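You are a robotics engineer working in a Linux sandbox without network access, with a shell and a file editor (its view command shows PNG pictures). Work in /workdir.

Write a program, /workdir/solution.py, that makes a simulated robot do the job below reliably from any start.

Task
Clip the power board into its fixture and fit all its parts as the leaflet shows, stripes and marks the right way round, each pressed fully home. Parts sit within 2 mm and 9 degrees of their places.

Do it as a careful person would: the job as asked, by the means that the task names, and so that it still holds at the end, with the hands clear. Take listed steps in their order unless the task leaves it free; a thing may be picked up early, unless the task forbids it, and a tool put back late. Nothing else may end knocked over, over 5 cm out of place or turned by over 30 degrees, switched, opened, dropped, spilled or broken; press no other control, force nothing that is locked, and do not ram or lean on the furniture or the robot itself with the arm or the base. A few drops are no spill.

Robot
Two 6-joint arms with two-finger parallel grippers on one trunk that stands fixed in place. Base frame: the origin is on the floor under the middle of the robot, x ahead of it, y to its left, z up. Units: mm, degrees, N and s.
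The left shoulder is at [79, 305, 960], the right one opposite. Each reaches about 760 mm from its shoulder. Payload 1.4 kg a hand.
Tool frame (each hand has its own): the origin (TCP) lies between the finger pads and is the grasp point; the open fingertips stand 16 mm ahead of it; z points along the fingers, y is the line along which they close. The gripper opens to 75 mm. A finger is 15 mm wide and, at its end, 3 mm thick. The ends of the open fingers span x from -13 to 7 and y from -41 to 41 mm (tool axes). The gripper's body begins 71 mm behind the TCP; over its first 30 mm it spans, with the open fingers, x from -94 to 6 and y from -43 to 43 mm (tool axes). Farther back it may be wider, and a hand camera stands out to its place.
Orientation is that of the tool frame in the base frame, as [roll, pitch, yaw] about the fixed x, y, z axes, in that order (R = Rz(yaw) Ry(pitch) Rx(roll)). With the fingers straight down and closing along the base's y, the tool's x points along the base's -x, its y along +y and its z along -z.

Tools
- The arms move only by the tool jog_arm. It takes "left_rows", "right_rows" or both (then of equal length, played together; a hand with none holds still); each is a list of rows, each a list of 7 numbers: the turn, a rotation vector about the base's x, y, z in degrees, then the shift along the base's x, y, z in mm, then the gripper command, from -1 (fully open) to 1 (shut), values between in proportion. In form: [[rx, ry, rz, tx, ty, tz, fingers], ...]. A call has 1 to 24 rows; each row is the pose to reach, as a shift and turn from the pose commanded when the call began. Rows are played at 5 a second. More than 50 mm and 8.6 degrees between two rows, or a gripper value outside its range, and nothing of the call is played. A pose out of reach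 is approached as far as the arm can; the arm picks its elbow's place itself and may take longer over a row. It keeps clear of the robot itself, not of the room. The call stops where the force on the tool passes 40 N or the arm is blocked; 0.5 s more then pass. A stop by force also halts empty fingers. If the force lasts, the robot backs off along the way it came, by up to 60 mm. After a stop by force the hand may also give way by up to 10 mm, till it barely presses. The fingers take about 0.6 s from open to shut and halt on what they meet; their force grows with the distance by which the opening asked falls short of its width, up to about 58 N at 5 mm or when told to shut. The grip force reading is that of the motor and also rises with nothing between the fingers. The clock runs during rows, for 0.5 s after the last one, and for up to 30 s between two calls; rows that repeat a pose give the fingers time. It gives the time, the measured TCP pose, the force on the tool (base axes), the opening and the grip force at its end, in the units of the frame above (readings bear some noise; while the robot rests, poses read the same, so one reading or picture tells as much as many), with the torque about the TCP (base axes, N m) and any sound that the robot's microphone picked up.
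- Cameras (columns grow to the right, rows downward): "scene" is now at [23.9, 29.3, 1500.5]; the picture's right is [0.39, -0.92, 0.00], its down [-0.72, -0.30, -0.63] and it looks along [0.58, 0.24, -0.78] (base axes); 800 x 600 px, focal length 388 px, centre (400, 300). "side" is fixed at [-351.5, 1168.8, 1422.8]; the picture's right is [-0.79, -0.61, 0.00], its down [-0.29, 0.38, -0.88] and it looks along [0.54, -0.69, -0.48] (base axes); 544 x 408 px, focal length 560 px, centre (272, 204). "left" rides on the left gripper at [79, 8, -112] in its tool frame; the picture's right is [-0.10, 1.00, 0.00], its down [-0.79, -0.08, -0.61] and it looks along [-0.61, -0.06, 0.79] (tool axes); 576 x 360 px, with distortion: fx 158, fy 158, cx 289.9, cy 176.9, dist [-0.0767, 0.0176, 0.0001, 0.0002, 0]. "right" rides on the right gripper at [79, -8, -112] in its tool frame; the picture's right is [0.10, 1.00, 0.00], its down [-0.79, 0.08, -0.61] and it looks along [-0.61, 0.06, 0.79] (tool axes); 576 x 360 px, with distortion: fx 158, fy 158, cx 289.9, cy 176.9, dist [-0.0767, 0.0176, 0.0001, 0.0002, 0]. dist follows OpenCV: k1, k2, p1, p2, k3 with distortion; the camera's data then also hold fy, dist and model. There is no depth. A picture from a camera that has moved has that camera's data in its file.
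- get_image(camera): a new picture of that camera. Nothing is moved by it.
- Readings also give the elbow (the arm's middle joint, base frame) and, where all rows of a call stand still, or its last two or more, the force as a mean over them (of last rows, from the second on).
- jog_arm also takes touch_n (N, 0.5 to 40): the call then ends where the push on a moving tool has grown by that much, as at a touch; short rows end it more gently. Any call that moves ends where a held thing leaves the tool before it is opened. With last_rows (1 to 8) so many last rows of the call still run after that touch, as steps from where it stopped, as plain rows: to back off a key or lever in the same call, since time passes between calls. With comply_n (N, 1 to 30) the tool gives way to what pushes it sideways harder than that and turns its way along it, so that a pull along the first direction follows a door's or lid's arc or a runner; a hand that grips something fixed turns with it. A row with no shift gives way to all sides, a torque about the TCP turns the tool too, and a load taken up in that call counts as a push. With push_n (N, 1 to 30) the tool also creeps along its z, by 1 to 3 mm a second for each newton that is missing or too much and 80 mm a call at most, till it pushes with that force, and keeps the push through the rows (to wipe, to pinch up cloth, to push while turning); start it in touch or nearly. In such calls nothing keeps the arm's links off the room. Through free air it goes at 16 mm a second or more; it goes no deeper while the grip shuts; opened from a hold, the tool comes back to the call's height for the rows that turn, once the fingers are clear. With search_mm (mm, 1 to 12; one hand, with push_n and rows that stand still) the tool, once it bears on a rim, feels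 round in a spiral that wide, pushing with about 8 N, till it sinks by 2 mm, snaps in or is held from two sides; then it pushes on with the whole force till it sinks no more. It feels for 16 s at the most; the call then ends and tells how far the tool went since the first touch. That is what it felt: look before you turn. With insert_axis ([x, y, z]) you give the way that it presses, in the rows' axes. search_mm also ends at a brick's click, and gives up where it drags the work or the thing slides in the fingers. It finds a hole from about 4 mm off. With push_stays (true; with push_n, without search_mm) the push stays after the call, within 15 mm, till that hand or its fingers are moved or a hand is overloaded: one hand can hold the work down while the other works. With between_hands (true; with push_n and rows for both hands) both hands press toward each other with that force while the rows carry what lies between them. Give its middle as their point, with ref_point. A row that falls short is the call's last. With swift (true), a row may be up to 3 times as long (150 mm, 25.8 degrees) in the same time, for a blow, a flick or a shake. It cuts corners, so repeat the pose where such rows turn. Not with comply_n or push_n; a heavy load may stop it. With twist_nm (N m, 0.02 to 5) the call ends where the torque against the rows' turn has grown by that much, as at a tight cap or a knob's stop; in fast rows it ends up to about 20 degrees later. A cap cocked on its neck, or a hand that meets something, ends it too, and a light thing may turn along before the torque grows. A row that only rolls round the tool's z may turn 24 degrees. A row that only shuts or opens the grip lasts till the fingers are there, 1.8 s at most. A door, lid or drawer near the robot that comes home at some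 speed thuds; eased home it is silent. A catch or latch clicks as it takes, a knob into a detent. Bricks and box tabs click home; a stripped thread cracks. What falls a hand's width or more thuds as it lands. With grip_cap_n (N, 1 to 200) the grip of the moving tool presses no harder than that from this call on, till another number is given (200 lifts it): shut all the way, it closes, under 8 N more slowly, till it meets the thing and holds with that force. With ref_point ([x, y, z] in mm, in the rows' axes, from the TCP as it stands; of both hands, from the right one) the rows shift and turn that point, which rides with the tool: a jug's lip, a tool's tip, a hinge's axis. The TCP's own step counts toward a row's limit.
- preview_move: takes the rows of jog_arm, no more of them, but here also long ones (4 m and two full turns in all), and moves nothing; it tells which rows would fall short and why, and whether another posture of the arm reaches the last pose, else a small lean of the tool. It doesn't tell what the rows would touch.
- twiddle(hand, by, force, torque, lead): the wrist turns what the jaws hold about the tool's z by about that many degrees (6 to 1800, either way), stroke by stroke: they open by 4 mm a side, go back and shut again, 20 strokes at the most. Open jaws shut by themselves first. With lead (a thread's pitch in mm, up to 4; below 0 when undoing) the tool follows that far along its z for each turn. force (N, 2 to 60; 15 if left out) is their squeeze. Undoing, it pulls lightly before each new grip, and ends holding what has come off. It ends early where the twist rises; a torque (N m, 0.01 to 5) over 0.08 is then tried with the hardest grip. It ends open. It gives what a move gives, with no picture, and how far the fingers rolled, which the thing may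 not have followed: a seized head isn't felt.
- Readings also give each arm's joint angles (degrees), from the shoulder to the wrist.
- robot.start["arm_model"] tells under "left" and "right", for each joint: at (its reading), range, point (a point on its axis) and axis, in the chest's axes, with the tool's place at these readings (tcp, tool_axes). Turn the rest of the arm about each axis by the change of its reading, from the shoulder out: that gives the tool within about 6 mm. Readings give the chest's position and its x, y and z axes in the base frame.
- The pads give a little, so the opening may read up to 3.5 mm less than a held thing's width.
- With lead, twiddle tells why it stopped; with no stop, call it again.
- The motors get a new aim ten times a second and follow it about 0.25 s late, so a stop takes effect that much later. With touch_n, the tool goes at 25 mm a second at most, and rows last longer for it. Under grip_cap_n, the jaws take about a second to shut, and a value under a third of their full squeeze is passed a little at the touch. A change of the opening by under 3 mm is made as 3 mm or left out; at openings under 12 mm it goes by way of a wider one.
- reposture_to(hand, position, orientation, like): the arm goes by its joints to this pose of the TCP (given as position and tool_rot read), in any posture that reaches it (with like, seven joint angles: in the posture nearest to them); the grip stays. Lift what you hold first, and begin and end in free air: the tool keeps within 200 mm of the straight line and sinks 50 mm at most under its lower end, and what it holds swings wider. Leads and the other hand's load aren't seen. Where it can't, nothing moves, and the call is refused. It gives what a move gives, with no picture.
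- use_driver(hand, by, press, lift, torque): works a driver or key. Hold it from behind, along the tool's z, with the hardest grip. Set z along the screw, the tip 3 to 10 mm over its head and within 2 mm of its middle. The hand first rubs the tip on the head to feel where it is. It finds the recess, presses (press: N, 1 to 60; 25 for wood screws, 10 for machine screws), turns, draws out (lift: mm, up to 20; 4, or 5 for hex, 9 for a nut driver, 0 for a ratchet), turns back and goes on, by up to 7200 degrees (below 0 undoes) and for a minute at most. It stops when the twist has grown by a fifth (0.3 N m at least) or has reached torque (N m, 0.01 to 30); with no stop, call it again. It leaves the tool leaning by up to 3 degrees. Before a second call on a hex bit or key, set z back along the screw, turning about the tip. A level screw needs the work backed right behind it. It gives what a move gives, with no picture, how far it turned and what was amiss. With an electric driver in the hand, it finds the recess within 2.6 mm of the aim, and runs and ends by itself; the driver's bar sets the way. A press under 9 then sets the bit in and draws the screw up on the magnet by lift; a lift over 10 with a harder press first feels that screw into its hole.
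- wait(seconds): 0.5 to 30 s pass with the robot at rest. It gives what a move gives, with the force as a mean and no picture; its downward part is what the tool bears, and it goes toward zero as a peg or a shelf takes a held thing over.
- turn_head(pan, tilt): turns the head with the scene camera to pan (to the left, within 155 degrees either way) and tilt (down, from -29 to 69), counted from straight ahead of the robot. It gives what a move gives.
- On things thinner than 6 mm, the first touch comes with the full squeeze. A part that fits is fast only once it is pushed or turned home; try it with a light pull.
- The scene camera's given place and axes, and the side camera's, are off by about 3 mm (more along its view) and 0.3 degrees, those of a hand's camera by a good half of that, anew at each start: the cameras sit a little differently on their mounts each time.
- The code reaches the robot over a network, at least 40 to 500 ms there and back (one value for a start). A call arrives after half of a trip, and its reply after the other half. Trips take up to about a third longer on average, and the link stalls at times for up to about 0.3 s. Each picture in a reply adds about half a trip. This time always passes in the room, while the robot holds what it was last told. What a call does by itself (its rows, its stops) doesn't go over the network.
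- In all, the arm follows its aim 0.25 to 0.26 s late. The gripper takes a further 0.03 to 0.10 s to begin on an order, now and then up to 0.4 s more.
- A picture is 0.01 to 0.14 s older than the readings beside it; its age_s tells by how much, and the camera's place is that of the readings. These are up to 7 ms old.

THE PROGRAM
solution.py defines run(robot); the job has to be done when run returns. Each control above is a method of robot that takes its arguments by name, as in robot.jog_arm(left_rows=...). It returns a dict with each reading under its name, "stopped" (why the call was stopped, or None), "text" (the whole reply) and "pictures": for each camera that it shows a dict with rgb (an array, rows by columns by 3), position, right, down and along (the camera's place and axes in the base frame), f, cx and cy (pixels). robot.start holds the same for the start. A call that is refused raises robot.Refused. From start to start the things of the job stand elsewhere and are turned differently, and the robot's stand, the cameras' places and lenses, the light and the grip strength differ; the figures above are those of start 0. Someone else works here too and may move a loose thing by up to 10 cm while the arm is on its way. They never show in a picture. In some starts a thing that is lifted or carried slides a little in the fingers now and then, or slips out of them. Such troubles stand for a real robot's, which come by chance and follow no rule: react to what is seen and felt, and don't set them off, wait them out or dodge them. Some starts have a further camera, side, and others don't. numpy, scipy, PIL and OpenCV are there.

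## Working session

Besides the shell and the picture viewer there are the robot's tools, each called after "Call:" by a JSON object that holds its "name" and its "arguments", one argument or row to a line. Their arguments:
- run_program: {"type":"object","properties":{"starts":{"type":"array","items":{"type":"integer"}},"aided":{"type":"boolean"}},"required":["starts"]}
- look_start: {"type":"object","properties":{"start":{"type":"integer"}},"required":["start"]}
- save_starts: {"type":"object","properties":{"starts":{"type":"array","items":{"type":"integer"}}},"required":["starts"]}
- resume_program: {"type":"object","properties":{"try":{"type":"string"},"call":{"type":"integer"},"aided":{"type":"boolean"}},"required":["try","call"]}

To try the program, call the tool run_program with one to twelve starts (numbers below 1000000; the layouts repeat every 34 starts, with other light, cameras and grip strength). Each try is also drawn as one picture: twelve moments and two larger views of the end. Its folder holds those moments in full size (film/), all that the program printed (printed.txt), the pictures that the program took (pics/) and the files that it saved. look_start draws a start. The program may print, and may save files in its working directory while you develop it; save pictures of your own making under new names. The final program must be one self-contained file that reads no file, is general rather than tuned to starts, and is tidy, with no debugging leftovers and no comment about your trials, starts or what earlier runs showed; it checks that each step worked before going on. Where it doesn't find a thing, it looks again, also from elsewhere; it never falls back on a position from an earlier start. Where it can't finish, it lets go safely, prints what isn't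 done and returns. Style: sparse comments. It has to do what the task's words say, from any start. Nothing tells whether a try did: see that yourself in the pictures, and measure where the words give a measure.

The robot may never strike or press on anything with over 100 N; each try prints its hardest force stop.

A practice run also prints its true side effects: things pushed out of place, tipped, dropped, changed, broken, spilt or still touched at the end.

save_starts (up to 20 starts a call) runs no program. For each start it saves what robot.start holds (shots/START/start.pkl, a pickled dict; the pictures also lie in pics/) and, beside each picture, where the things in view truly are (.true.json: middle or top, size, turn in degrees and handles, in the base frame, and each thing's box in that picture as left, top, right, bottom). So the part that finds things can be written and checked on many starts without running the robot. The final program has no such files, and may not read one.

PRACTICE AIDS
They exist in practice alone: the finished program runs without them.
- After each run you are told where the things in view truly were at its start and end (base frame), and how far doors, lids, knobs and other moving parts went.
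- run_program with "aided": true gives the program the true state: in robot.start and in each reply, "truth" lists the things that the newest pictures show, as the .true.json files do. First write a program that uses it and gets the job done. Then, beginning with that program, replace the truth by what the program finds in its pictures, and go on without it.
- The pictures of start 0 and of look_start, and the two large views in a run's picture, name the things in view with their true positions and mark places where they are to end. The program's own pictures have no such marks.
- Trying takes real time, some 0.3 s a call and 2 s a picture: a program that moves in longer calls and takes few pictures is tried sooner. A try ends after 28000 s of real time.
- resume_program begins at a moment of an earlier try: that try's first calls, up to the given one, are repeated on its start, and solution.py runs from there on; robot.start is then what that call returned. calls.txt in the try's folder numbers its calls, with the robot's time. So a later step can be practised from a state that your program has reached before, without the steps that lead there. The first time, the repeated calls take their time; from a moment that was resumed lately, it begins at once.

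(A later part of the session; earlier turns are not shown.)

```bash
cd /workdir && cat src/j_job.py; cat src/d_robot.py
```

```text
# ---------------------------------------------------------------- the job

PATIENCE = 7000


class Job(Worker):
    mishap, filled = None, ()

    def resting_places(self, part, rests):
        """Poses in which a part can be left for the time being, and what each costs."""
        spots = apply(self.fixture.T, [(x, y, 0) for x in range(-340, 341, 20) for y in range(-185, 150, 20)]) * (1, 1, 0) + TABLE * UP
        if part is self.board:
            return self.board_places(spots)
        room = clearance(pose(None, spots), np.array([(0, 0, 4, 0.0)]), self.obstacles(part), 70.0)
        cost = np.where((room > 30) & self.bare(spots), 25 / np.maximum(room, 1) + norm((spots - (390, 0, 0))[:, :2], axis=1) / 250, np.inf)
        spots, cost = (a[draw(cost, min(25, np.isfinite(cost).sum()))] for a in (spots, cost))
        turns = pose(rz(rad(np.arange(0, 360, 20)))) @ np.array(rests)[:, None]
        places = pose(None, spots)[:, None] @ turns.reshape(-1, 4, 4)
        return places.reshape(-1, 4, 4), np.repeat(cost, places.shape[1])

    def board_places(self, spots):
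        """The same for the board: across the fixture, on the table, or on what lies flat there."""
        across = self.fixture.T @ pose(rz(rad([s * a for s in (-1, 1) for a in range(60, 121, 15)])), (0, 0, 5.8))
        flat = pose(rz(CHANCE.uniform(0, 2 * math.pi, 4000)), CHANCE.choice(spots, 4000) + 1.6 * UP)
        flat = flat[np.all([Map.at(self.top, apply(flat, corner)) for corner in BOARD_CORNERS], 0)]
        things = [thing for thing in self.obstacles(self.board) if all(thing is not prop for prop in self.props)]
        low, high = (clearance(shifted(flat, z * UP), rim(BOARD.model, np.eye(4)), things, 8.0) > 6 for z in (0, 15))
        sets = across, flat[low & high], shifted(flat[~low & high], 9 * UP)
        return np.concatenate(sets), np.repeat((0, 1, 2), [len(places) for places in sets])

    def set_aside(self, part, goal):
        """Moves a part to where it can be taken up well for its goal."""
        if not part.holder:
            arm, G = min(((arm, self.rough_picks(arm, part)) for arm in self.arms.values()), key=lambda o: o[1].cost.min(initial=np.inf))
            if not len(G):
                return self.drag(part)
            if not self.pick(arm, part, G[:1]):
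                return
            self.examine(View(self, arm), part)
        arm, kind = part.holder, part.kind
        hanging = [aim(0, lean)[2] @ part.T[:3, :3] for lean in (0, 25)]
        for rests in ([rest @ S for rest in kind.steady for S in kind.alike[:24:2]], [part.model.resting(-up) for up in hanging]):
            places, cost = self.resting_places(part, rests)
            for drop in (0, 4, 10):
                ways = Grasps(shifted(places, drop * UP) @ inv(part.T), np.full(len(places), part.width), cost)
                if len(ways := ways.plus(self.reach(arm, part, ways, np.eye(4)[None], 12, 3 * (not drop))[0]).sample(200)):
                    return self.put_down(part, self.best_place(part, goal, shifted(ways.T @ part.T, -drop * UP), ways.cost / 2)[1])
        raise Trouble(f"there is nowhere to put the {part.name} down")

    def fetch(self, part, goal):
        """Takes a part up by a grasp that leads on to its goal; moves it first where that pays."""
        for limit in (2.2, 3.5, 6, 12):
            cost, arm, grasp = self.first_grasp(part, goal)
            self.planned(part, cost, arm, grasp)
            rest = max(part.kind.steady, key=lambda T: T[2, :3] @ part.T[2, :3])
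            if cost > limit and self.best_place(part, goal, self.resting_places(part, [rest])[0])[0] + 1 < cost or cost > limit + 3:
                self.set_aside(part, goal)
            elif self.pick(arm, part, grasp):
                return
        raise Trouble(f"there is no good grasp on the {part.name}")

    def planned(self, *a):
        pass

    def get_bearings(self):
        places = self.survey()
        for arm in self.arms.values():
            if not arm.calibrated:
                self.park(self.other(arm))
                self.calibrate(arm)
        self.inspect(places)

    def clear_fixture(self):
        for _ in range(12):
            if not self.board:
                self.inspect(self.survey())
            if not self.blocking():
                self.inspect([place for place in self.overlook(self.fixture) if self.in_fixture(place)])
            if not self.blocking():
                return
            part = min(self.blocking(), key=self.hardness)
            if not part.holder:
                self.check(part)
            if part in self.blocking():
                self.set_aside(part, self.fixture.T @ SEAT @ next(s for s in SLOTS if s.kind == part.name).entry)
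        raise Trouble("the fixture doesn't get empty")

    def blocking(self):
        return [part for part in self.parts if part.holder or self.in_fixture(part.middle)]

    def hardness(self, part):
        return 0 if part.holder else min(self.picks(arm, part).cost.min(initial=99) for arm in self.arms.values())

    def lay_board(self):
        if not self.board:
            self.clear_fixture()
        board, fixture = self.board, self.fixture
        if not board.holder:
            self.check(board)
            self.fetch(board, fixture.T @ SEAT)
        arm = board.holder
        self.examine(View(self, arm), board)
        if not np.isfinite(self.fitting(arm, board, fixture.T @ SEAT, board.grasp)[0][0]):
            self.set_aside(board, fixture.T @ SEAT)
            raise Trouble("the board has to be gripped anew")
        self.make_way(arm, fixture.T[:3, 3])
        self.travel(arm, shifted(fixture.T, 28 * UP) @ inv(board.T))

        def look():
            view = View(self, arm)
            view.observe(fixture)
            self.belief.blur(board, board.doubt(1, 1))
            self.examine(view, board)

        look()
        arm.settle(shifted(fixture.T, 22 * UP) @ inv(board.T), 1.5)
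        look()
        hunt = Hunt(self, board, fixture, SEAT, 3, spread(0.7, 0.3))
        for _ in range(14):
            hunt.level = 3
            hunt.dab(4)
            if hunt.landings[-1, 3] < 1.8:
                break
        else:
            hunt.leave()
            raise Trouble("the board doesn't go into its fixture")
        arm.bear(0, board.middle)
        self.release(board)
        look()
        off = inv(fixture.T @ SEAT) @ board.T
        if norm(off[:2, 3]) > 2 or apply(off, BOARD_CORNERS)[:, 2].max() > 1.8:
            raise Trouble("the board doesn't lie flat in its fixture")
        self.mounted = True

    def stroke(self, pivot):
        """The hand and the poses with which a clip is turned on from where it stands."""
        turns, best = np.r_[np.arange(min(self.clips[pivot], 80), 88, 6), 93], (np.inf, None, None)
        W = self.fixture.T @ np.array([wing(pivot, turn) for turn in turns])
        for arm, lean, flip in itertools.product(self.arms.values(), range(0, 51, 5), (1, -1)):
            z = aim(deg(math.atan2(W[0, 1, 3] - 300 * SIDE[arm.hand], W[0, 0, 3] - 60)), lean)[:, 2]
            y = flip * unit(np.cross(z, W[:, :3, 0]))
            x = np.cross(y, z)
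            T = pose(np.stack([x, y, 0 * x + z], -1), apply(W, (3, 0, 8.5)) - 16 * z - 0.75 * x)
            n = int(np.argmin(np.r_[np.minimum(slack(arm.hand, arm.joints(T)), slack(arm.hand, arm.joints(shifted(T, 25 * UP)))) > 3, False]))
            cost = lean / 12 + 2.5 * (n < len(T)) * (1 - n / 2 / len(T))
            if n >= min(len(T), 4) and cost < best[0]:
                best = cost, arm, T[:n]
        if best[1] is None:
            raise Trouble("a clip is out of reach")
        return best[1:]

    def read_clip(self, arm, pivot):
        view = View(self, arm)
        view.observe(self.board)
        picture = view.picture()
        found = max((fit(picture, CLIP, self.fixture.T @ wing(pivot, turn), spread(1, (0.3, 0.3, 6)), (0.8, 0, 0)) for turn in range(0, 91, 15)),
                    key=lambda e: e.gain)
        self.note(view, self.board, found)
        self.clips[pivot] = 45 + np.sign(pivot[0] * pivot[1]) * deg(heading(inv(self.fixture.T @ wing(pivot, 45)) @ found.T))

    def shut_clip(self, pivot):
        for _ in range(4):
            arm, poses = self.stroke(pivot)
            self.make_way(arm, poses[0, :3, 3])
            self.travel(arm, shifted(poses[0], 20 * UP), 17)
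            self.look(arm, self.board)
            arm.settle(poses[0], 1.2, 6)
            arm.grip(0)
            arm.glide(*poses[1:], poses[-1], step=24)
            arm.grip(17)
            arm.glide(shifted(arm.tool, 25 * UP), step=10)
            self.read_clip(arm, pivot)
            if self.clips[pivot] > 85:
                return
        raise Trouble("a clip doesn't shut")

    def fit_part(self, slot):
        part = next((part for part in self.parts if part.holder and part.name == slot.kind), None)
        if part is None:
            self.let_go()
            part = self.find(slot.kind)
            self.check(part)
            self.fetch(part, self.board.T @ slot.entry)
        for _ in range(6):
            if part.gauged is None:
                self.gauge(part)
            goal = self.board.T @ slot.entry
            direct = self.fitting(part.holder, part, goal, part.grasp)[0][0]
            options = self.takings(part, goal) if direct > 2.5 else part.grasp[:0]
            self.planned(part, direct, options.cost.min(initial=np.inf), None)
            if self.hand_over(part, options[options.cost < min(direct, 7)]):
                continue
            if not np.isfinite(direct):
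                break
            if self.insert(part, slot):
                return
        self.set_aside(part, goal)
        raise Trouble(f"the {part.name} has to be gripped anew")

    def vacant(self, slots):
        return [slot for slot in slots if all(part.slot is not slot for part in self.parts)]

    def fill(self, slots):
        """Fits what is missing from some slots, in their order."""
        while vacant := self.vacant(slots):
            self.fit_part(vacant[0])

    def go_on_to(self, slot):
        """Fits a slot's part, and first those that have come loose again."""
        self.fill((*self.filled, slot))
        self.filled += (slot,)

    def look_over(self):
        """Checks every part once more, from both hands."""
        self.fill(SLOTS)
        for part in self.parts:
            part.eyes = []
        for arm in self.arms.values():
            self.make_way(arm, self.board.middle)
            self.face(arm, self.board)
            self.audit(arm)
        self.audit(arm, *[part for part in self.parts if part.slot and not part.eyes])

    def find(self, name):
        for _ in range(3):
            loose = [part for part in self.parts if part.name == name and not part.slot]
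            if loose:
                return min(loose, key=lambda part: norm(part.middle - self.fixture.T[:3, 3]))
            self.take_stock()
        raise Trouble(f"no {name} is to be seen")

    def recover(self):
        """Takes the hands up into free air, and forgets what they have lost."""
        for arm in self.arms.values():
            load = self.held(arm)
            if load and arm.gap < arm.clamped - 4:
                load.put(load.world, spread(30, 20))
                if load is self.board:
                    self.board = None
                else:
                    self.parts.remove(load)
                arm.grip(30)
            if self.room(arm, arm.tool[None])[0] < 15:
                arm.glide(raised(arm.tool, 40), step=10)

    def let_go(self):
        """Puts down whatever a hand holds."""
        for load in filter(None, map(self.held, self.arms.values())):
            self.set_aside(load, self.goal(load))

    def goal(self, part):
        slots = [slot.entry for slot in self.vacant(SLOTS) if slot.kind == part.name]
        return self.fixture.T @ SEAT @ (slots + [np.eye(4)])[0]

    def attempt(self, step, tries=10):
        """Does a step, and again after a mishap; gives what kept it from being done, if anything."""
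        for k in range(tries):
            try:
                if self.mishap:
                    self.recover()
                if k % 3 == 2:
                    self.let_go()
                step()
                self.mishap = None
                break
            except (Trouble, self.rig.robot.Refused) as trouble:
                self.mishap = trouble
                self.troubled(trouble)
            if self.rig.reply["t"] > PATIENCE:
                break
        return self.mishap

    def stand_clear(self):
        self.let_go()
        for arm in sorted(self.arms.values(), key=lambda arm: -arm.tip[2]):
            self.park(arm)

    def troubled(self, trouble):
        pass

    def steps(self):
        yield "find the things", self.get_bearings
        yield "empty the fixture", self.clear_fixture
        yield "lay the board in", self.lay_board
        for pivot in PIVOTS:
            yield "shut a clip", partial(self.shut_clip, pivot)
        yield "look round", self.take_stock
        for slot in SLOTS:
            yield f"fit the {slot.kind}", partial(self.go_on_to, slot)
        yield "see that all parts sit right", self.look_over
        yield "take the hands clear", self.stand_clear


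def run(robot):
    job = Job(robot)
    steps = list(job.steps())
    for k, (name, step) in enumerate(steps):
        if mishap := job.attempt(step):
            print(f"Not done: {name} ({mishap}).")
            if not job.mounted or min(job.clips.values()) < 60 and name != "shut a clip":
                print("Not begun:", ", ".join(later for later, _ in steps[k + 1:-1]))
                job.attempt(job.stand_clear)
                return


# ---------------------------------------------------------------- the robot and what it knows

class Trouble(Exception):
    """A step did not go as it should."""


class Belief:
    """The joint uncertainty of the arms' errors and the things' poses."""

    def __init__(self):
        self.cov, self.spans = np.zeros((0, 0)), {}

    def reset(self, owner, cov):
        if owner not in self.spans:
            self.spans[owner] = slice(len(self.cov), len(self.cov) + len(cov))
            self.cov = np.pad(self.cov, (0, len(cov)))
        span = self.spans[owner]
        self.cov[span], self.cov[:, span] = 0, 0
        self.cov[span, span] = cov

    def of(self, owner):
        return self.cov[self.spans[owner], self.spans[owner]]

    def blur(self, owner, cov, first=0, keep=1.0):
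        span = slice(self.spans[owner].start + first, self.spans[owner].start + first + len(cov))
        self.cov[span] *= keep
        self.cov[:, span] *= keep
        self.cov[span, span] += cov

    def effect(self, owner, J, first=0):
        H, start = np.zeros((6, len(self.cov))), self.spans[owner].start + first
        H[:, start:start + J.shape[1]] = J
        return H

    def update(self, H, before, after, change):
        K = self.cov @ H.T @ np.linalg.inv(before)
        self.cov -= K @ (before - after) @ K.T
        self.cov = (self.cov + self.cov.T) / 2
        for owner, span in self.spans.items():
            owner.correct(K[span] @ change)


class Thing:
    """Something to be moved; its pose T is given in the tool frame while an arm holds it."""

    def __init__(self, belief, name, kind, T, cov):
        self.belief, self.name, self.kind, self.model = belief, name, kind, kind.model
        self.width, self.slides, self.rivals, self.eyes, self.slot, self.credit = 0, 0, [], [], None, 0
        self.put(T, cov)

    def put(self, T, cov, holder=None):
        self.T, self.holder, self.gauged = T, holder, None
        self.belief.reset(self, cov)

    def correct(self, change):
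        self.T = self.T @ twist(change)

    @property
    def world(self):
        return self.holder.tool @ self.T if self.holder else self.T

    @property
    def middle(self):
        return apply(self.world, self.model.middle)

    @property
    def grasp(self):
        return Grasps(inv(self.T)[None], np.array([self.width]), np.zeros(1))

    def doubt(self, shift, turn):
        """A spread about the middle, along the axes of the world or of the tool that holds it."""
        return spread(shift, turn, pose(self.T[:3, :3].T, self.model.middle))

    @property
    def doubtful(self):
        return any(score > -40 for _, score in self.rivals)

    def suspect(self, flips, score):
        """Takes further ways in which the part may be turned into account."""
        for F in flips:
            known = np.array([np.eye(4)] + [way for way, _ in self.rivals])
            if angle(F @ self.kind.alike[:, None], known).min() > 20:
                self.rivals.append((F, score))

    def unsettle(self):
        """Allows for a round part having rolled."""
        for S in self.kind.spins(30):
            self.suspect([S], -angle(S, np.eye(4)) / 6)

    def effect(self):
        H = self.belief.effect(self, np.eye(6))
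        return H + adjoint(inv(self.T)) @ self.holder.effect() if self.holder else H


TIP = np.array([0.0, 0.0, 12.0])
MIDDLE = pose(None, (450, 0, 760))
WOBBLE = spread(1.3, 0.35, pose(None, (-20, 0, -60)))


class Arm:
    """One arm. Its errors are those of its stand, its joints' zeros, the posture at hand and its camera's seat."""

    def __init__(self, rig, hand):
        self.rig, self.hand, self.belief = rig, hand, rig.belief
        self.lag, self.lead, self.push = np.zeros(6), np.zeros(6), 0.0
        self.droop, self.friction, self.weight = rad([0, -0.1, -0.12, 0, 0, 0]), FRICTION, 0.0
        self.order, self.q, self.opening, self.strain, self.clamped, self.adrift = None, None, 75.0, np.zeros(6), 0, False
        self.forget()

    def forget(self):
        self.errors, self.calibrated = np.zeros(24), False
        self.belief.reset(self, block_diag(spread(15, 1), np.diag(rad([2.0] * 6) ** 2), WOBBLE, spread(2.5, 0.25)))

    def read(self, reply, anew):
        self.reading = pose(Rotation.from_euler("xyz", reply[self.hand + "_tool_rot"], degrees=True).as_matrix(),
                            reply[self.hand + "_position"])
        self.force, self.gap = np.array(reply[self.hand + "_force"]), reply[self.hand + "_finger_gap"]
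        q = inverse(self.hand, self.reading)
        if self.q is not None:
            moved = np.abs(q - self.q)
            keep = math.exp(-deg(moved.sum()) / 90)
            self.errors[12:18] *= keep
            self.belief.blur(self, (1 - keep ** 2) * WOBBLE, 12, keep)
            pull = np.tanh(self.pull(q) / (0.4 * FRICTION))
            self.lag = np.where(moved > rad(0.6), pull, np.clip(self.lag + (q - self.q) / BACKLASH, -1, 1))
        if anew:
            self.order = self.reading
        self.q, self.bent = q, sag(self.hand, q) - BACKLASH * self.lag - GIVE * self.strain

    def pull(self, q):
        """How far the order leads the joints against their friction."""
        return inverse(self.hand, self.order) - self.droop - self.strain / STIFFNESS - q

    def learn(self, before, share):
        """Puts what the joints fell short by, in a free move from some angles, down to droop and friction."""
        way = np.sign(self.lead)
        short = self.pull(self.q) - way * self.friction
        short *= (way * short > 0) | (way * (self.q - before) > rad(0.3)) & (np.abs(self.lead) > self.friction)
        self.learned(short)
        self.droop = np.clip(self.droop + share * short, -0.015, 0.015)
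        self.friction = np.clip(self.friction + 0.4 * share * way * short, 0.7 * FRICTION, 1.6 * FRICTION)

    def learned(self, short):
        pass

    def correct(self, change):
        self.errors += change

    @property
    def stand(self):
        return MIDDLE @ twist(self.errors[:6]) @ inv(MIDDLE)

    def poses(self, q):
        """Where the tool truly is at these readings."""
        return self.stand @ forward(self.hand, q + self.errors[6:12] + self.bent) @ twist(self.errors[12:18])

    def joints(self, T):
        """The readings at which the tool is truly at these poses."""
        q = inverse(self.hand, inv(self.stand) @ T @ inv(twist(self.errors[12:18]))) - self.errors[6:12]
        return q - (sag(self.hand, q) if q.ndim == 1 else self.bent)

    @property
    def tool(self):
        return self.poses(self.q)

    @property
    def tip(self):
        return apply(self.tool, TIP)

    @property
    def eye(self):
        return apply(self.tool, self.seat[:3, 3])

    @property
    def seat(self):
        return mount(self.hand) @ twist(self.errors[18:])

    def effect(self):
        """How the errors move the tool, in its own frame."""
        frames = links(self.hand, self.q + self.errors[6:12])
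        ways, points = axes(self.hand, frames)
        back = inv(frames[-1])
        by_joints = adjoint(back) @ np.vstack([np.cross(points, ways).T, ways.T])
        return self.belief.effect(self, np.hstack([adjoint(back @ MIDDLE), by_joints, np.eye(6)]))

    def rows(self, orders):
        return {self.hand + "_rows": [[*deg(Rotation.from_matrix(T[:3, :3] @ self.order[:3, :3].T).as_rotvec()).tolist(),
                                       *(T - self.order)[:3, 3].tolist(), self.squeeze] for T in orders]}

    def allowed(self, path):
        """Whether the robot itself finds that a path keeps clear of the other arm."""
        if norm(limbs(self.hand, path)[:, :, None] - limbs(OTHER[self.hand], self.rig.arms[OTHER[self.hand]].q), axis=-1).min() > 190:
            return True
        some = path[np.linspace(0, len(path) - 1, min(len(path), 24)).astype(int)]
        return "the other arm" not in self.rig.robot.preview_move(**self.rows(forward(self.hand, some)))["text"]

    def play(self, orders, **options):
        """Runs through poses of the robot's own reckoning; tells whether nothing held it up."""
        for k in range(0, len(orders), 24):
            part = orders[k:k + 24]
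            reply = self.rig.robot.jog_arm(**self.rows(part), **options)
            short = "out of reach" in reply["text"]
            if reply["stopped"] or short:
                self.strain, self.adrift = np.zeros(6), True
                self.rig.take(reply, self)
                if short:
                    self.reset()
            else:
                self.order = part[-1]
                self.rig.take(reply)
            if self.gap < self.clamped - 4:
                raise Trouble(f"the {self.hand} hand lost its hold")
            if reply["stopped"] or short:
                return False
        return True

    def follow(self, path, push=0.0, at=None, calm=0, **options):
        """Runs through joint angles, leading each joint by its friction; after the calm rows it comes to bear down on a point."""
        most, last, orders = self.friction + BACKLASH, self.q - BACKLASH * self.lag - GIVE * self.strain, []
        give, before = GIVE + 1 / STIFFNESS, self.strain
        lead = np.clip(inverse(self.hand, self.order) - last - self.droop - give * before, -most, most)
        ways, points = axes(self.hand, links(self.hand, self.q + self.errors[6:12]))
        lever = apply(inv(self.stand), self.tip if at is None else at) - points
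        self.strain = np.cross(ways, lever) @ ((self.weight - push) / 1000 * self.stand[2, :3])
        for q, strain in zip(path, [before] * calm + list(np.linspace(before, self.strain, len(path) - calm + 1)[1:])):
            share = np.minimum(np.abs(q - last) / rad(0.08), 1)
            lead, last = lead + share * (most * np.sign(q - last) - lead), q
            orders.append(forward(self.hand, np.clip(q + lead + self.droop + give * strain, *(LIMITS + (0.005, -0.005)).T)))
        self.lead, self.push = lead, push
        return self.play(fill(self.order, orders), **options)

    def glide(self, *goals, step=15, **options):
        """Moves the tool along straight lines."""
        return self.follow([self.joints(T) for T in fill(self.tool, goals, step, step / 3)], **options)

    def settle(self, goal, within=1.0, step=8, via=()):
        """Glides to a pose, and makes up for what friction leaves short."""
        known = self.droop, self.friction
        for k in range(5):
            before = self.q
            if not self.glide(*(() if k else via), goal, step=step):
                raise Trouble(f"the {self.hand} hand was stopped")
            self.learn(before, 0.35 if k else 0.2)
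            if (miss := norm(self.tip - apply(goal, TIP))) < within:
                return
        if miss > 2.5 + within:
            self.adrift, (self.droop, self.friction) = True, known
            raise Trouble(f"the {self.hand} hand doesn't get to where it should")

    def bear(self, push, at=None, *goals):
        """Goes over to a downward force, where the tool stands or after passing some poses."""
        path = [self.joints(T) for T in goals or [self.tool]]
        return self.follow(path + path[-1:] * int(1 + abs(push - self.push) / 3.5), push, at, len(path) - 1)

    def reset(self):
        """Makes the robot's order known again, in free air; edges away from the trunk if that is refused."""
        robot, self.adrift = self.rig.robot, False
        for _ in range(4):
            self.order, turn = self.reading, Rotation.from_matrix(self.reading[:3, :3]).as_euler("xyz", degrees=True)
            try:
                return self.rig.take(robot.reposture_to(hand=self.hand, position=self.order[:3, 3].tolist(), orientation=turn.tolist(),
                                                        like=self.rig.reply[self.hand + "_joint angles"]))
            except robot.Refused:
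                away = [15, 0, 8] if berth(self.hand, self.q) < 50 else [0, 10 * SIDE[self.hand], 15]
                self.rig.take(robot.jog_arm(**{self.hand + "_rows": [[0, 0, 0, *away, self.squeeze]]}), self)

    @property
    def squeeze(self):
        return float(np.clip(1 - self.opening / 37.5, -1, 1))

    def grip(self, opening, **options):
        self.opening, self.clamped, self.weight = opening, 0, 0.0
        self.play([self.order], **options)


def fill(start, goals, step=49, turn=8.4):
    """Poses along straight lines through the goals, in steps of limited size."""
    poses = []
    for goal in goals:
        d, v = goal[:3, 3] - start[:3, 3], Rotation.from_matrix(goal[:3, :3] @ start[:3, :3].T).as_rotvec()
        n = math.ceil(max(norm(d) / step, deg(norm(v)) / turn, 1))
        poses += [pose(rotation(v * k / n) @ start[:3, :3], start[:3, 3] + d * k / n) for k in range(1, n + 1)]
        start = goal
    return poses


class Rig:
    """The robot's controls and cameras."""

    def __init__(self, robot):
        self.robot, self.reply, self.belief, self.snapped = robot, robot.start, Belief(), False
        self.arms = {hand: Arm(self, hand) for hand in SIDE}
        self.lenses = {name: Lens(robot.start["pictures"][name]) for name in ("scene", *SIDE)}
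        for arm in self.arms.values():
            arm.read(robot.start, True)

    def take(self, reply, stopped=None):
        self.reply = reply
        self.snapped |= "heard: snap" in reply["text"]
        for arm in self.arms.values():
            arm.read(reply, arm is stopped)

    def picture(self, name):
        reply = self.robot.get_image(camera=name)
        self.snapped |= "heard: snap" in reply["text"]
        data = reply["pictures"][name]
        R = Rotation.from_matrix(np.stack([data["right"], data["down"], data["along"]], 1)).as_matrix()
        return Picture(self.lenses[name], data["rgb"], pose(R, data["position"]))
```

```bash
cd /workdir && cat exp.py; cat sm.py; cat solution.py; ls runs | tail -30; tail -3 runs/041_start7/calls.txt | cut -c1-200
```

```text
import sys; sys.path.insert(0,'/workdir')
from lib import *
import resource,pickle,time,os,json,traceback
from dev import fixture_from,things
np.set_printoptions(precision=1,suppress=True,linewidth=200)
NAME={'signal header':'header','cartridge fuse':'fuse','ring choke':'choke','board relay':'relay','finned regulator':'regulator'}
def tw(T): return untwist(T)*[1,1,1,57.3,57.3,57.3]
def show(c,size=200,gam=.7):
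    ims=[c.seen,np.where(c.free[...,None],c.drawn,0)]
    k=size/max(c.seen.shape[:2]); ims=[(255*(i.clip(0,255)/255)**gam).astype(np.uint8) for i in ims]
    return np.hstack([cv2.resize(i[::-1,::-1,::-1],None,fx=k,fy=k,interpolation=cv2.INTER_CUBIC) for i in ims])
CAP=[4200]
def learned(a,short):
    ways,points=axes(a.hand,links(a.hand,a.q))
    with open('learn.txt','a') as f: print(json.dumps([a.rig.reply['t'],a.hand,a.weight,a.clamped,*[np.round(deg(x),3).tolist() for x in (short,a.droop,a.friction,np.sign(a.lead)/57.2958,np.cross(ways,a.reading[:3,3]-points)[:,2]/1000/STIFFNESS)]]),file=f)
Arm.learned=learned
class Counted:
    "counts the calls, and keeps what stopped them"
    def __init__(s,r,n=0): s.true=[];s.r=r;s.n=n;s.start=r.start;s.Refused=r.Refused;s.log=print
    def __getattr__(s,k):
        def f(**kw):
            s.n+=1;r=getattr(s.r,k)(**kw)
            if r.get('t',0)>CAP[0]: raise SystemExit
            extra=[l[:150] for l in r['text'].split('\n') if l.startswith('stopped') or 'other arm' in l or 'out of reach' in l or 'sound' in l or 'heard' in l]
            if extra: s.log('  !!' if k!='preview_move' else '  ??',extra)
            if k=='get_image' and 'truth' in r: s.true=things(r['truth'])
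            return r
        return f
def kindof(n): return Kind(OPEN_FIXTURE) if n=='fixture' else BOARD if n=='board' else KINDS[n]
class Dev(Job):
    n=0;cheat=True
    def log(s,*a):
        with open('log.txt','a') as f: print(f"{s.rig.reply['t']:.0f}",*[round(float(x),2) if isinstance(x,(float,np.floating)) else x for x in a],file=f)
    def keep(s,view,thing,**kw):
        s.n+=1;p=view.picture(thing)
        if not hasattr(view,'file'): view.file=f'shot{s.n:03d}.png';cv2.imwrite(view.file,p.rgb[...,::-1])
        lab=lambda t:(t.name,t.world)
        pickle.dump(dict(name=thing and thing.name,hand=view.arm.hand,file=view.file,f=p.lens.f,centre=p.lens.centre,dist=p.lens.dist,soft=p.lens.softness,camera=p.camera,T=thing and thing.world,
            tools=[(a.hand,a.gap,a.tool) for a in s.arms.values()],held=getattr(thing,'holder',None) and thing.holder.hand,others=[lab(t) for t in s.parts if t is not thing],**kw),open(f'fit{s.n:03d}.pkl','wb'))
    def offtruth(s,thing,view=None):
        if not hasattr(s,'piv'): s.piv={t['name']:t for n in (startno()%34,) for c in ('scene','side','left','right') if os.path.exists(f:=f'/workdir/shots/{n}/pics/000_{c}.true.json') for t in json.load(open(f))['things'] if 'pivot' in t} if startno()<34 else {}
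        true=getattr(view,'true',s.rig.robot.true);s.piv.update({t['name']:t for t in true if 'pivot' in t})
        mine=[t for t in true if NAME.get(t['name'],t['name'])==thing.name]
        if len({n.split()[1] for n in s.piv})<2 or not mine: return ''
        T=shifted(fixture_from(s.piv.values())[0],-.9*UP)@inv(s.fixture.T)@thing.world;c=apply(T,thing.model.box.centre);t=min(mine,key=lambda t:norm(c-t['centre']))
        d=c-t['centre'];return f"|T {d[0]:.0f} {d[1]:.0f} {d[2]:.0f} y{(deg(heading(T))-t['yaw']+180)%360-180:.0f} t{deg(math.acos(T[2,2].clip(-1,1)))-t['tilt']:.0f}"
    def note(s,view,thing,found):
        s.keep(view,thing,match=found.match,off=s.offtruth(thing,view))
        s.log('  see',s.n,view.arm.hand[0],thing.name[:9],round(found.match,2),int(found.gain),round(found.presence,2),*([tw(inv(view.before)@thing.world).round().astype(int)] if thing.name not in('board','fixture') and getattr(view,'whose',0) is thing else []),s.offtruth(thing,view))
        if found.last: cv2.imwrite(f'fit{s.n:03d}.jpg',show(found.last))
    def weighed(s,part,ways,fits):
        o=sorted(range(len(fits)),key=lambda k:-ways[k][1]-fits[k].gain)
        s.log('  weigh',len(ways),[(k,int(ways[k][1]),int(fits[k].gain)) for k in o[:4]])
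    def identified(s,place,found,likely):
        s.keep(View.last,None,place=place,true=View.last.true,k=0);s.log('ident',s.n,place[:2],*[f"{n[:8]} {f[0][0]:.0f} m{f[0][1].match:.2f} p{f[0][1].presence:.2f} |" for n,f in found.items()])
        for n,f in sorted(found.items(),key=lambda e:e[1][0][0]):
            if f[0][1].last: cv2.imwrite(f'fit{s.n:03d}.jpg',show(f[0][1].last))
    def furnished(s,f): s.log(' furn',[(int(e.gain),round(float(e.match),2)) for e in f])
    def charted(s,view,odd):
        s.n+=1;p=view.source;cv2.imwrite(f'scene{s.n:03d}.png',p.rgb[...,::-1]);pickle.dump((dict(f=p.lens.f,cx=p.lens.centre[0]+.5,cy=p.lens.centre[1]+.5),p.camera,{h:a.q for h,a in s.arms.items()}),open(f'scene{s.n:03d}.pkl','wb'))
        cv2.imwrite(f'odd{s.n:03d}.jpg',np.vstack([view.picture.rgb[...,::-1].astype(np.uint8),cv2.cvtColor(np.clip(odd*8,0,255).astype(np.uint8),cv2.COLOR_GRAY2BGR)]))
    def dabbed(s,part,k,spot,landed,turn): s.log('  dab',k,spot,landed,turn)
    def pressed(s,arm,push): s.log('  press',push,arm.force,*[tw(inv(s.board.T)@p.world)[:3] for p in s.parts if p.holder])
    def planned(s,part,a,b,G): s.log('plan',part.name,a,getattr(b,'hand',b),G and (G.width[0],tw(G.T[0])))
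    def troubled(s,t): s.log('TROUBLE',t)
    def truth(s,cam='scene'): return things(s.rig.robot.get_image(camera=cam)['truth'])
    def mark(s,what):
        s.log('==',what,'call',s.rig.robot.n,'cpu',int(time.process_time()),'MB',resource.getrusage(0).ru_maxrss//1024);dump(s,f'state{s.rig.robot.n}.pkl')
    def seize(s,arm,part):
        w=part.world;r=super().seize(arm,part);s.log('  seize',arm.hand,r,arm.gap,part.width,tw(inv(w)@part.world));return r
    def gauge(s,p): w=p.T;super().gauge(p);s.log('  gauged',tw(inv(p.T)),'moved',tw(inv(w)@p.T))
    def turned_round(s,off): s.way=tw(off)
    def sits(s,part,view):
        r=super().sits(part,view);s.log('  sits',r,SLOTS.index(part.slot),s.way,int(part.credit));return r
    def slid(s,x): s.log('  shift',x);return x
    def belongs(s,*a): r=super().belongs(*a);r and s.log('  belongs');return r
    def read_clip(s,arm,p): super().read_clip(arm,p);s.log('  clip',p,arm.hand,s.clips[p])
_obs=View.observe
def observe(s,thing,least=.5): s.before=thing.world;s.whose=thing;return _obs(s,thing,least)
View.observe=observe
def allthings(b): return [t for t in b.belief.spans if isinstance(t,Thing)]
def dump(b,name):
    r,lenses,rep,fu=b.rig.robot,b.rig.lenses,b.rig.reply,(b.furniture,b.leaflet)
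    for t in allthings(b): t.kind=t.model=None
    b.rig.robot=b.rig.reply=None;b.furniture,b.leaflet=[[(m.solids,T) for m,T in x] for x in fu];b.calls=r.n
    b.rig.lenses={k:(dict(f=l.f,cx=l.centre[0]+.5,cy=l.centre[1]+.5,dist=l.dist),l.height,l.width,l.softness) for k,l in lenses.items()}
    c=b.__class__;b.__class__=Dev;pickle.dump(b,open(name,'wb'));b.__class__=c;b.rig.robot,b.rig.lenses,b.rig.reply,(b.furniture,b.leaflet)=r,lenses,rep,fu;rekind(b)
def rekind(b):
    for t in allthings(b):
        t.kind=kindof(t.name);t.model=t.kind.model
        if t.slot: t.slot=SLOTS[SLOTS.index(t.slot)]
def load(robot,name,cls=None):
    b=pickle.load(open('/workdir/runs/'+name+'.pkl','rb'));b.__class__=cls or b.__class__;b.rig.robot=Counted(robot,b.calls);b.rig.robot.log=b.log;b.rig.reply=robot.start;b.n=0
    if not hasattr(b,'leaflet'): b.leaflet,b.props,b.duds=b.hiders[:1],[],[];[setattr(t,'slides',0) for t in allthings(b)]
    for k,(d,h,w,soft) in b.rig.lenses.items(): b.rig.lenses[k]=Lens(dict(d,rgb=np.zeros((h,w,3))));b.rig.lenses[k].softness=soft
    b.furniture,b.leaflet=[[(Model(s),T) for s,T in x] for x in (b.furniture,b.leaflet)];rekind(b);return b
def txt(b): return [l for l in b.rig.reply['text'].split('\n') if (l.split(':')[0] not in b.rig.reply or l.startswith('stopped')) and 'joints allow' not in l and 'stops so far' not in l]+[b.rig.reply['stopped']]
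_init=View.__init__
def init(s,*a): _init(s,*a);View.last=s;s.true=s.bench.rig.robot.true
View.__init__=init
def begin(robot,cls=Dev):
    r=Counted(robot);b=cls(r);r.log=b.log;return b
def startno(): return int(os.getcwd().split('start')[-1].split('_')[0])

def go(robot,state=None,upto=99,cls=Dev,skip=()):
    b=load(robot,state,cls) if state else begin(robot,cls)
    first=getattr(b,'stage',0);bad=0
    for k,(name,step) in zip(range(upto),b.steps()):
        if k>=first and k not in skip:
            b.stage=k;b.mishap=b.mishap and Trouble('x');b.mark(f'{k} {name}')
            try:
                if m:=b.attempt(step): raise m
            except SystemExit: b.log('FAILED cap');return b
            except Exception as e:
                b.log('FAILED',e if isinstance(e,Trouble) else traceback.format_exc()[-900:]);print('failed',name);bad+=1
                b.mishap=Trouble('x')
                if k<3 or bad>2: return b
    b.stage=k+1;b.mark('end')
    return b
import sys,glob,re
for run in sorted(glob.glob(f'runs/{sys.argv[1]}*')):
    print('#',run[5:],end='')
    txt=open(run+'/log.txt').read()
    for l in txt.split('\n'):
        if m:=re.match(r'(\d+) == (\w+) ?(.*?) call (\d+)',l): print(f' {m[2]}@{m[1]}',end='');last=l
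        elif m:=re.match(r'\d+ TROUBLE (?:the )?(.*)',l): print(f' <{m[1]}>',end='')
        elif 'FAILED' in l: print(' FAILED',end='')
        elif '!!' in l: print(' !'+('arm' if 'other arm' in l else 'body' if 'body' in l else 'joint' if 'joint' in l else l.split('!!')[1][3:60]),end='')
    print(' |',last.split('call')[1]);
    for m in re.finditer(r'(File "[^\n]*\n[^\n]*\n(?:[ ~^]*\n)?\w*(Error|Refused)[^\n]*)',txt): print(m[1])
import sys; sys.path.insert(0,'/workdir')
from exp import *
CAP[0]=1150
def run(robot): go(robot,skip={13:(),8:range(8,18),12:range(9,19),2:(8,10,13,14)}[startno()%34])
038_start2
038_start23
038_start24
038_start25
038_start26
038_start3
038_start4
038_start9
039_start0
039_start2
039_start22
040_start0
040_start10
040_start13
040_start17
040_start22
040_start24
040_start25
040_start3
040_start7
040_start9
041_start10
041_start13
041_start17
041_start7
041_start9
042_start12
042_start13
042_start2
042_start8
486 914.5 s get_image
487 920.4 s jog_arm
488 921.3 s jog_arm
```

```bash
cd /workdir && python sm.py 040 | cut -c1-900; python sm.py 042 | cut -c1-900
```

```text
# 040_start0 0@0 1@90 2@248 <no hand can get at the board> 3@343 4@361 5@376 6@394 7@427 8@624 9@730 !heard: snap'] 10@820 11@916 12@1066 !stopped in row 8 (right hand): the arm was blocked; the c !stopped in row 11 (right hand): the arm was blocked; the  !right hand out of reach, approached as far as the arm can 13@1291 <left hand doesn't get to where it should> <relay doesn't go in> 14@1536 15@1637 !heard: snap'] 16@1749 !heard: snap'] 17@1873 <left hand doesn't get to where it should> <left hand doesn't get to where it should> 18@2039 <regulator is not where it was> !heard: snap', 'stopped in row 8 (right hand): the arm was !right hand out of reach, approached as far as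 the arm can 19@2219 !arm <large capacitor doesn't go in> <large capacitor doesn't go in> <large capacitor doesn't go in> <large capacitor doesn't go in> !arm <right arm has no clear way> <left hand doesn't get to where
# 040_start10 0@0 1@79 <right hand doesn't get to where it should> 2@246 <left hand doesn't get to where it should> <left hand doesn't get to where it should> <left hand doesn't get to where it should> <left hand doesn't get to where it should> <left hand doesn't get to where it should> <right hand doesn't get to where it should> <right hand doesn't get to where it should> FAILED |  114 cpu 64 MB 204
# 040_start13 0@0 1@99 2@208 <no hand can get at the board> <no hand can get at the board> <no hand can get at the board> <no hand can get at the board> <no hand can get at the board> <no hand can get at the board> <no hand can get at the board> FAILED |  92 cpu 56 MB 215
# 040_start17 0@0 1@77 2@96 <left hand doesn't get to where it should> 3@170 4@188 5@203 6@245 7@261 8@387 !stopped in row 11 (left hand): the arm was blocked; the c <header doesn't sit right> <right hand doesn't get to where it should> <header is not where it was> 9@786 !arm !heard: snap'] 10@901 11@1022 <small capacitor has to be gripped anew> !stopped in row 12 (left hand): the arm was blocked; the c 12@1262 !stopped in row 3 (left hand): the held thing left the too <small capacitor doesn't sit right> <right hand doesn't get to where it should> !stopped in row 8 (left hand): the force on the tool passe 13@1700 14@1798 <right hand doesn't get to where it should> 15@1961 <right arm has no clear way> !heard: snap'] 16@2102 !heard: snap'] 17@2228 18@2317 !heard: snap'] !stopped in row 12 (left hand): the arm was blocked; the c !left hand out of reach, approached as far as the arm can: 19@
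# 040_start22 0@0 1@119 <fuse is not where it was> 2@416 3@465 4@480 5@496 6@512 7@538 8@652 !stopped in row 10 (left hand): the arm was blocked; the c <header doesn't sit right> 9@870 <right arm has no clear way> !heard: snap'] 10@991 11@1059 <right hand doesn't get to where it should> <small capacitor doesn't go in> !stopped in row 10 (right hand): the force on the tool pas 12@1415 13@1575 14@1708 !stopped in row 11 (right hand): the arm was blocked; the  15@1790 <left hand doesn't get to where it should> !heard: snap'] 16@1930 !heard: snap'] 17@2090 <left hand doesn't get to where it should> 18@2207 <right arm has no clear way> !stopped in row 10 (left hand): the arm was blocked; the c !stopped in row 9 (left hand): the force on the tool passe <regulator doesn't sit right> <regulator doesn't sit right> <right hand doesn't get to where it should> <regulator doesn't go in> !arm <right a
# 040_start24 0@0 1@109 2@262 <left hand doesn't get to where it should> 3@315 4@331 5@352 <right hand doesn't get to where it should> 6@387 7@406 8@529 <header doesn't go in> <header doesn't go in> <right hand doesn't get to where it should> <header doesn't go in> <header doesn't go in> 9@1161 <fuse is not where it was> <right hand doesn't get to where it should> <fuse is not where it was> <right hand doesn't get to where it should> <fuse is not where it was> !arm <fuse is not where it was> <left hand doesn't get to where it should> FAILED 10@6686 <left hand doesn't get to where it should> <left hand doesn't get to where it should> <choke doesn't go in> <choke doesn't go in> <choke doesn't go in> <choke doesn't go in> <left hand doesn't get to where it should> FAILED 11@7311 <small capacitor doesn't go in> !stopped in row 12 (left hand): the arm was blocked; the c 12@7646 !stopped in ro
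# 040_start25 0@0 1@85 !stopped in row 4 (left hand): the held thing left the too <left hand lost its hold> <fuse is not where it was> 2@276 3@328 <right hand doesn't get to where it should> 4@361 5@385 6@408 7@423 8@854 !stopped in row 9 (left hand): the arm was blocked; the co 9@967 !arm <left arm has no clear way> <left arm has no clear way> <left arm has no clear way> <left arm has no clear way> <left arm has no clear way> <right hand doesn't get to where it should> !heard: snap'] 10@1180 11@1247 12@1441 !stopped in row 9 (left hand): the arm was blocked; the co !stopped in row 9 (left hand): the arm was blocked; the co 13@1549 <right hand doesn't get to where it should> 14@1774 15@1870 !heard: snap'] 16@1975 !heard: snap'] 17@2085 <right hand doesn't get to where it should> !stopped in row 9 (right hand): the arm was blocked; the c !stopped in row 9 (right hand): the arm was blocked
# 040_start3 0@0 1@86 <small capacitor is not where it was> 2@244 3@282 4@298 5@314 6@332 7@354 8@484 !stopped in row 10 (left hand): the arm was blocked; the c <header doesn't sit right> 9@710 !heard: snap'] 10@803 <there is no good grasp on the choke> <there is no good grasp on the choke> <there is no good grasp on the choke> <there is no good grasp on the choke> <there is no good grasp on the choke> <there is no good grasp on the choke> 11@1130 <small capacitor doesn't go in> 12@1366 13@1511 14@1613 !stopped in row 10 (right hand): the arm was blocked; the  15@1691 !heard: snap'] 16@1805 <right hand doesn't get to where it should> !heard: snap'] !stopped in row 12 (right hand): the arm was blocked; the  17@1925 <left hand doesn't get to where it should> <left hand doesn't get to where it should> <left hand doesn't get to where it should> <right hand doesn't get to where it should> <ri
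# 040_start7 0@0 1@75 2@163 <left hand doesn't get to where it should> <left hand doesn't get to where it should> <left hand doesn't get to where it should> <left hand doesn't get to where it should> <left hand doesn't get to where it should> <left hand doesn't get to where it should> <left hand doesn't get to where it should> FAILED |  70 cpu 46 MB 201
# 040_start9 0@0 <right camera can't make out the fixture> <right camera can't make out the fixture> <right camera can't make out the fixture> <right camera can't make out the fixture> <right camera can't make out the fixture> <right camera can't make out the fixture> <right camera can't make out the fixture> FAILED |  0 cpu 0 MB 131
# 042_start12 0@0 1@76 2@180 3@217 4@247 5@263 6@285 7@301 8@449 <right hand doesn't get to where it should> <there is no good grasp on the header> <right hand doesn't get to where it should> <right hand doesn't get to where it should> <right hand doesn't get to where it should> 19@721 !heard: snap'] 20@848 !heard: snap'] 21@1112 FAILED |  644 cpu 261 MB 286
# 042_start13 0@0 1@97 2@181 <left hand doesn't get to where it should> <right hand doesn't get to where it should> <right hand doesn't get to where it should> <right hand doesn't get to where it should> <right hand doesn't get to where it should> <right hand doesn't get to where it should> <right hand doesn't get to where it should> <right hand doesn't get to where it should> <right hand doesn't get to where it should> <right hand doesn't get to where it should> FAILED |  78 cpu 55 MB 211
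# 042_start2 0@0 1@80 <large capacitor is not where it was> 2@270 3@320 4@337 5@353 6@370 7@392 9@519 !heard: snap'] 11@602 12@707 15@829 !heard: snap'] 16@929 !heard: snap'] 17@1041 18@1134 FAILED |  605 cpu 276 MB 286
# 042_start8 0@0 1@87 2@222 3@266 4@282 5@300 6@323 7@356 FAILED |  185 cpu 76 MB 254
```

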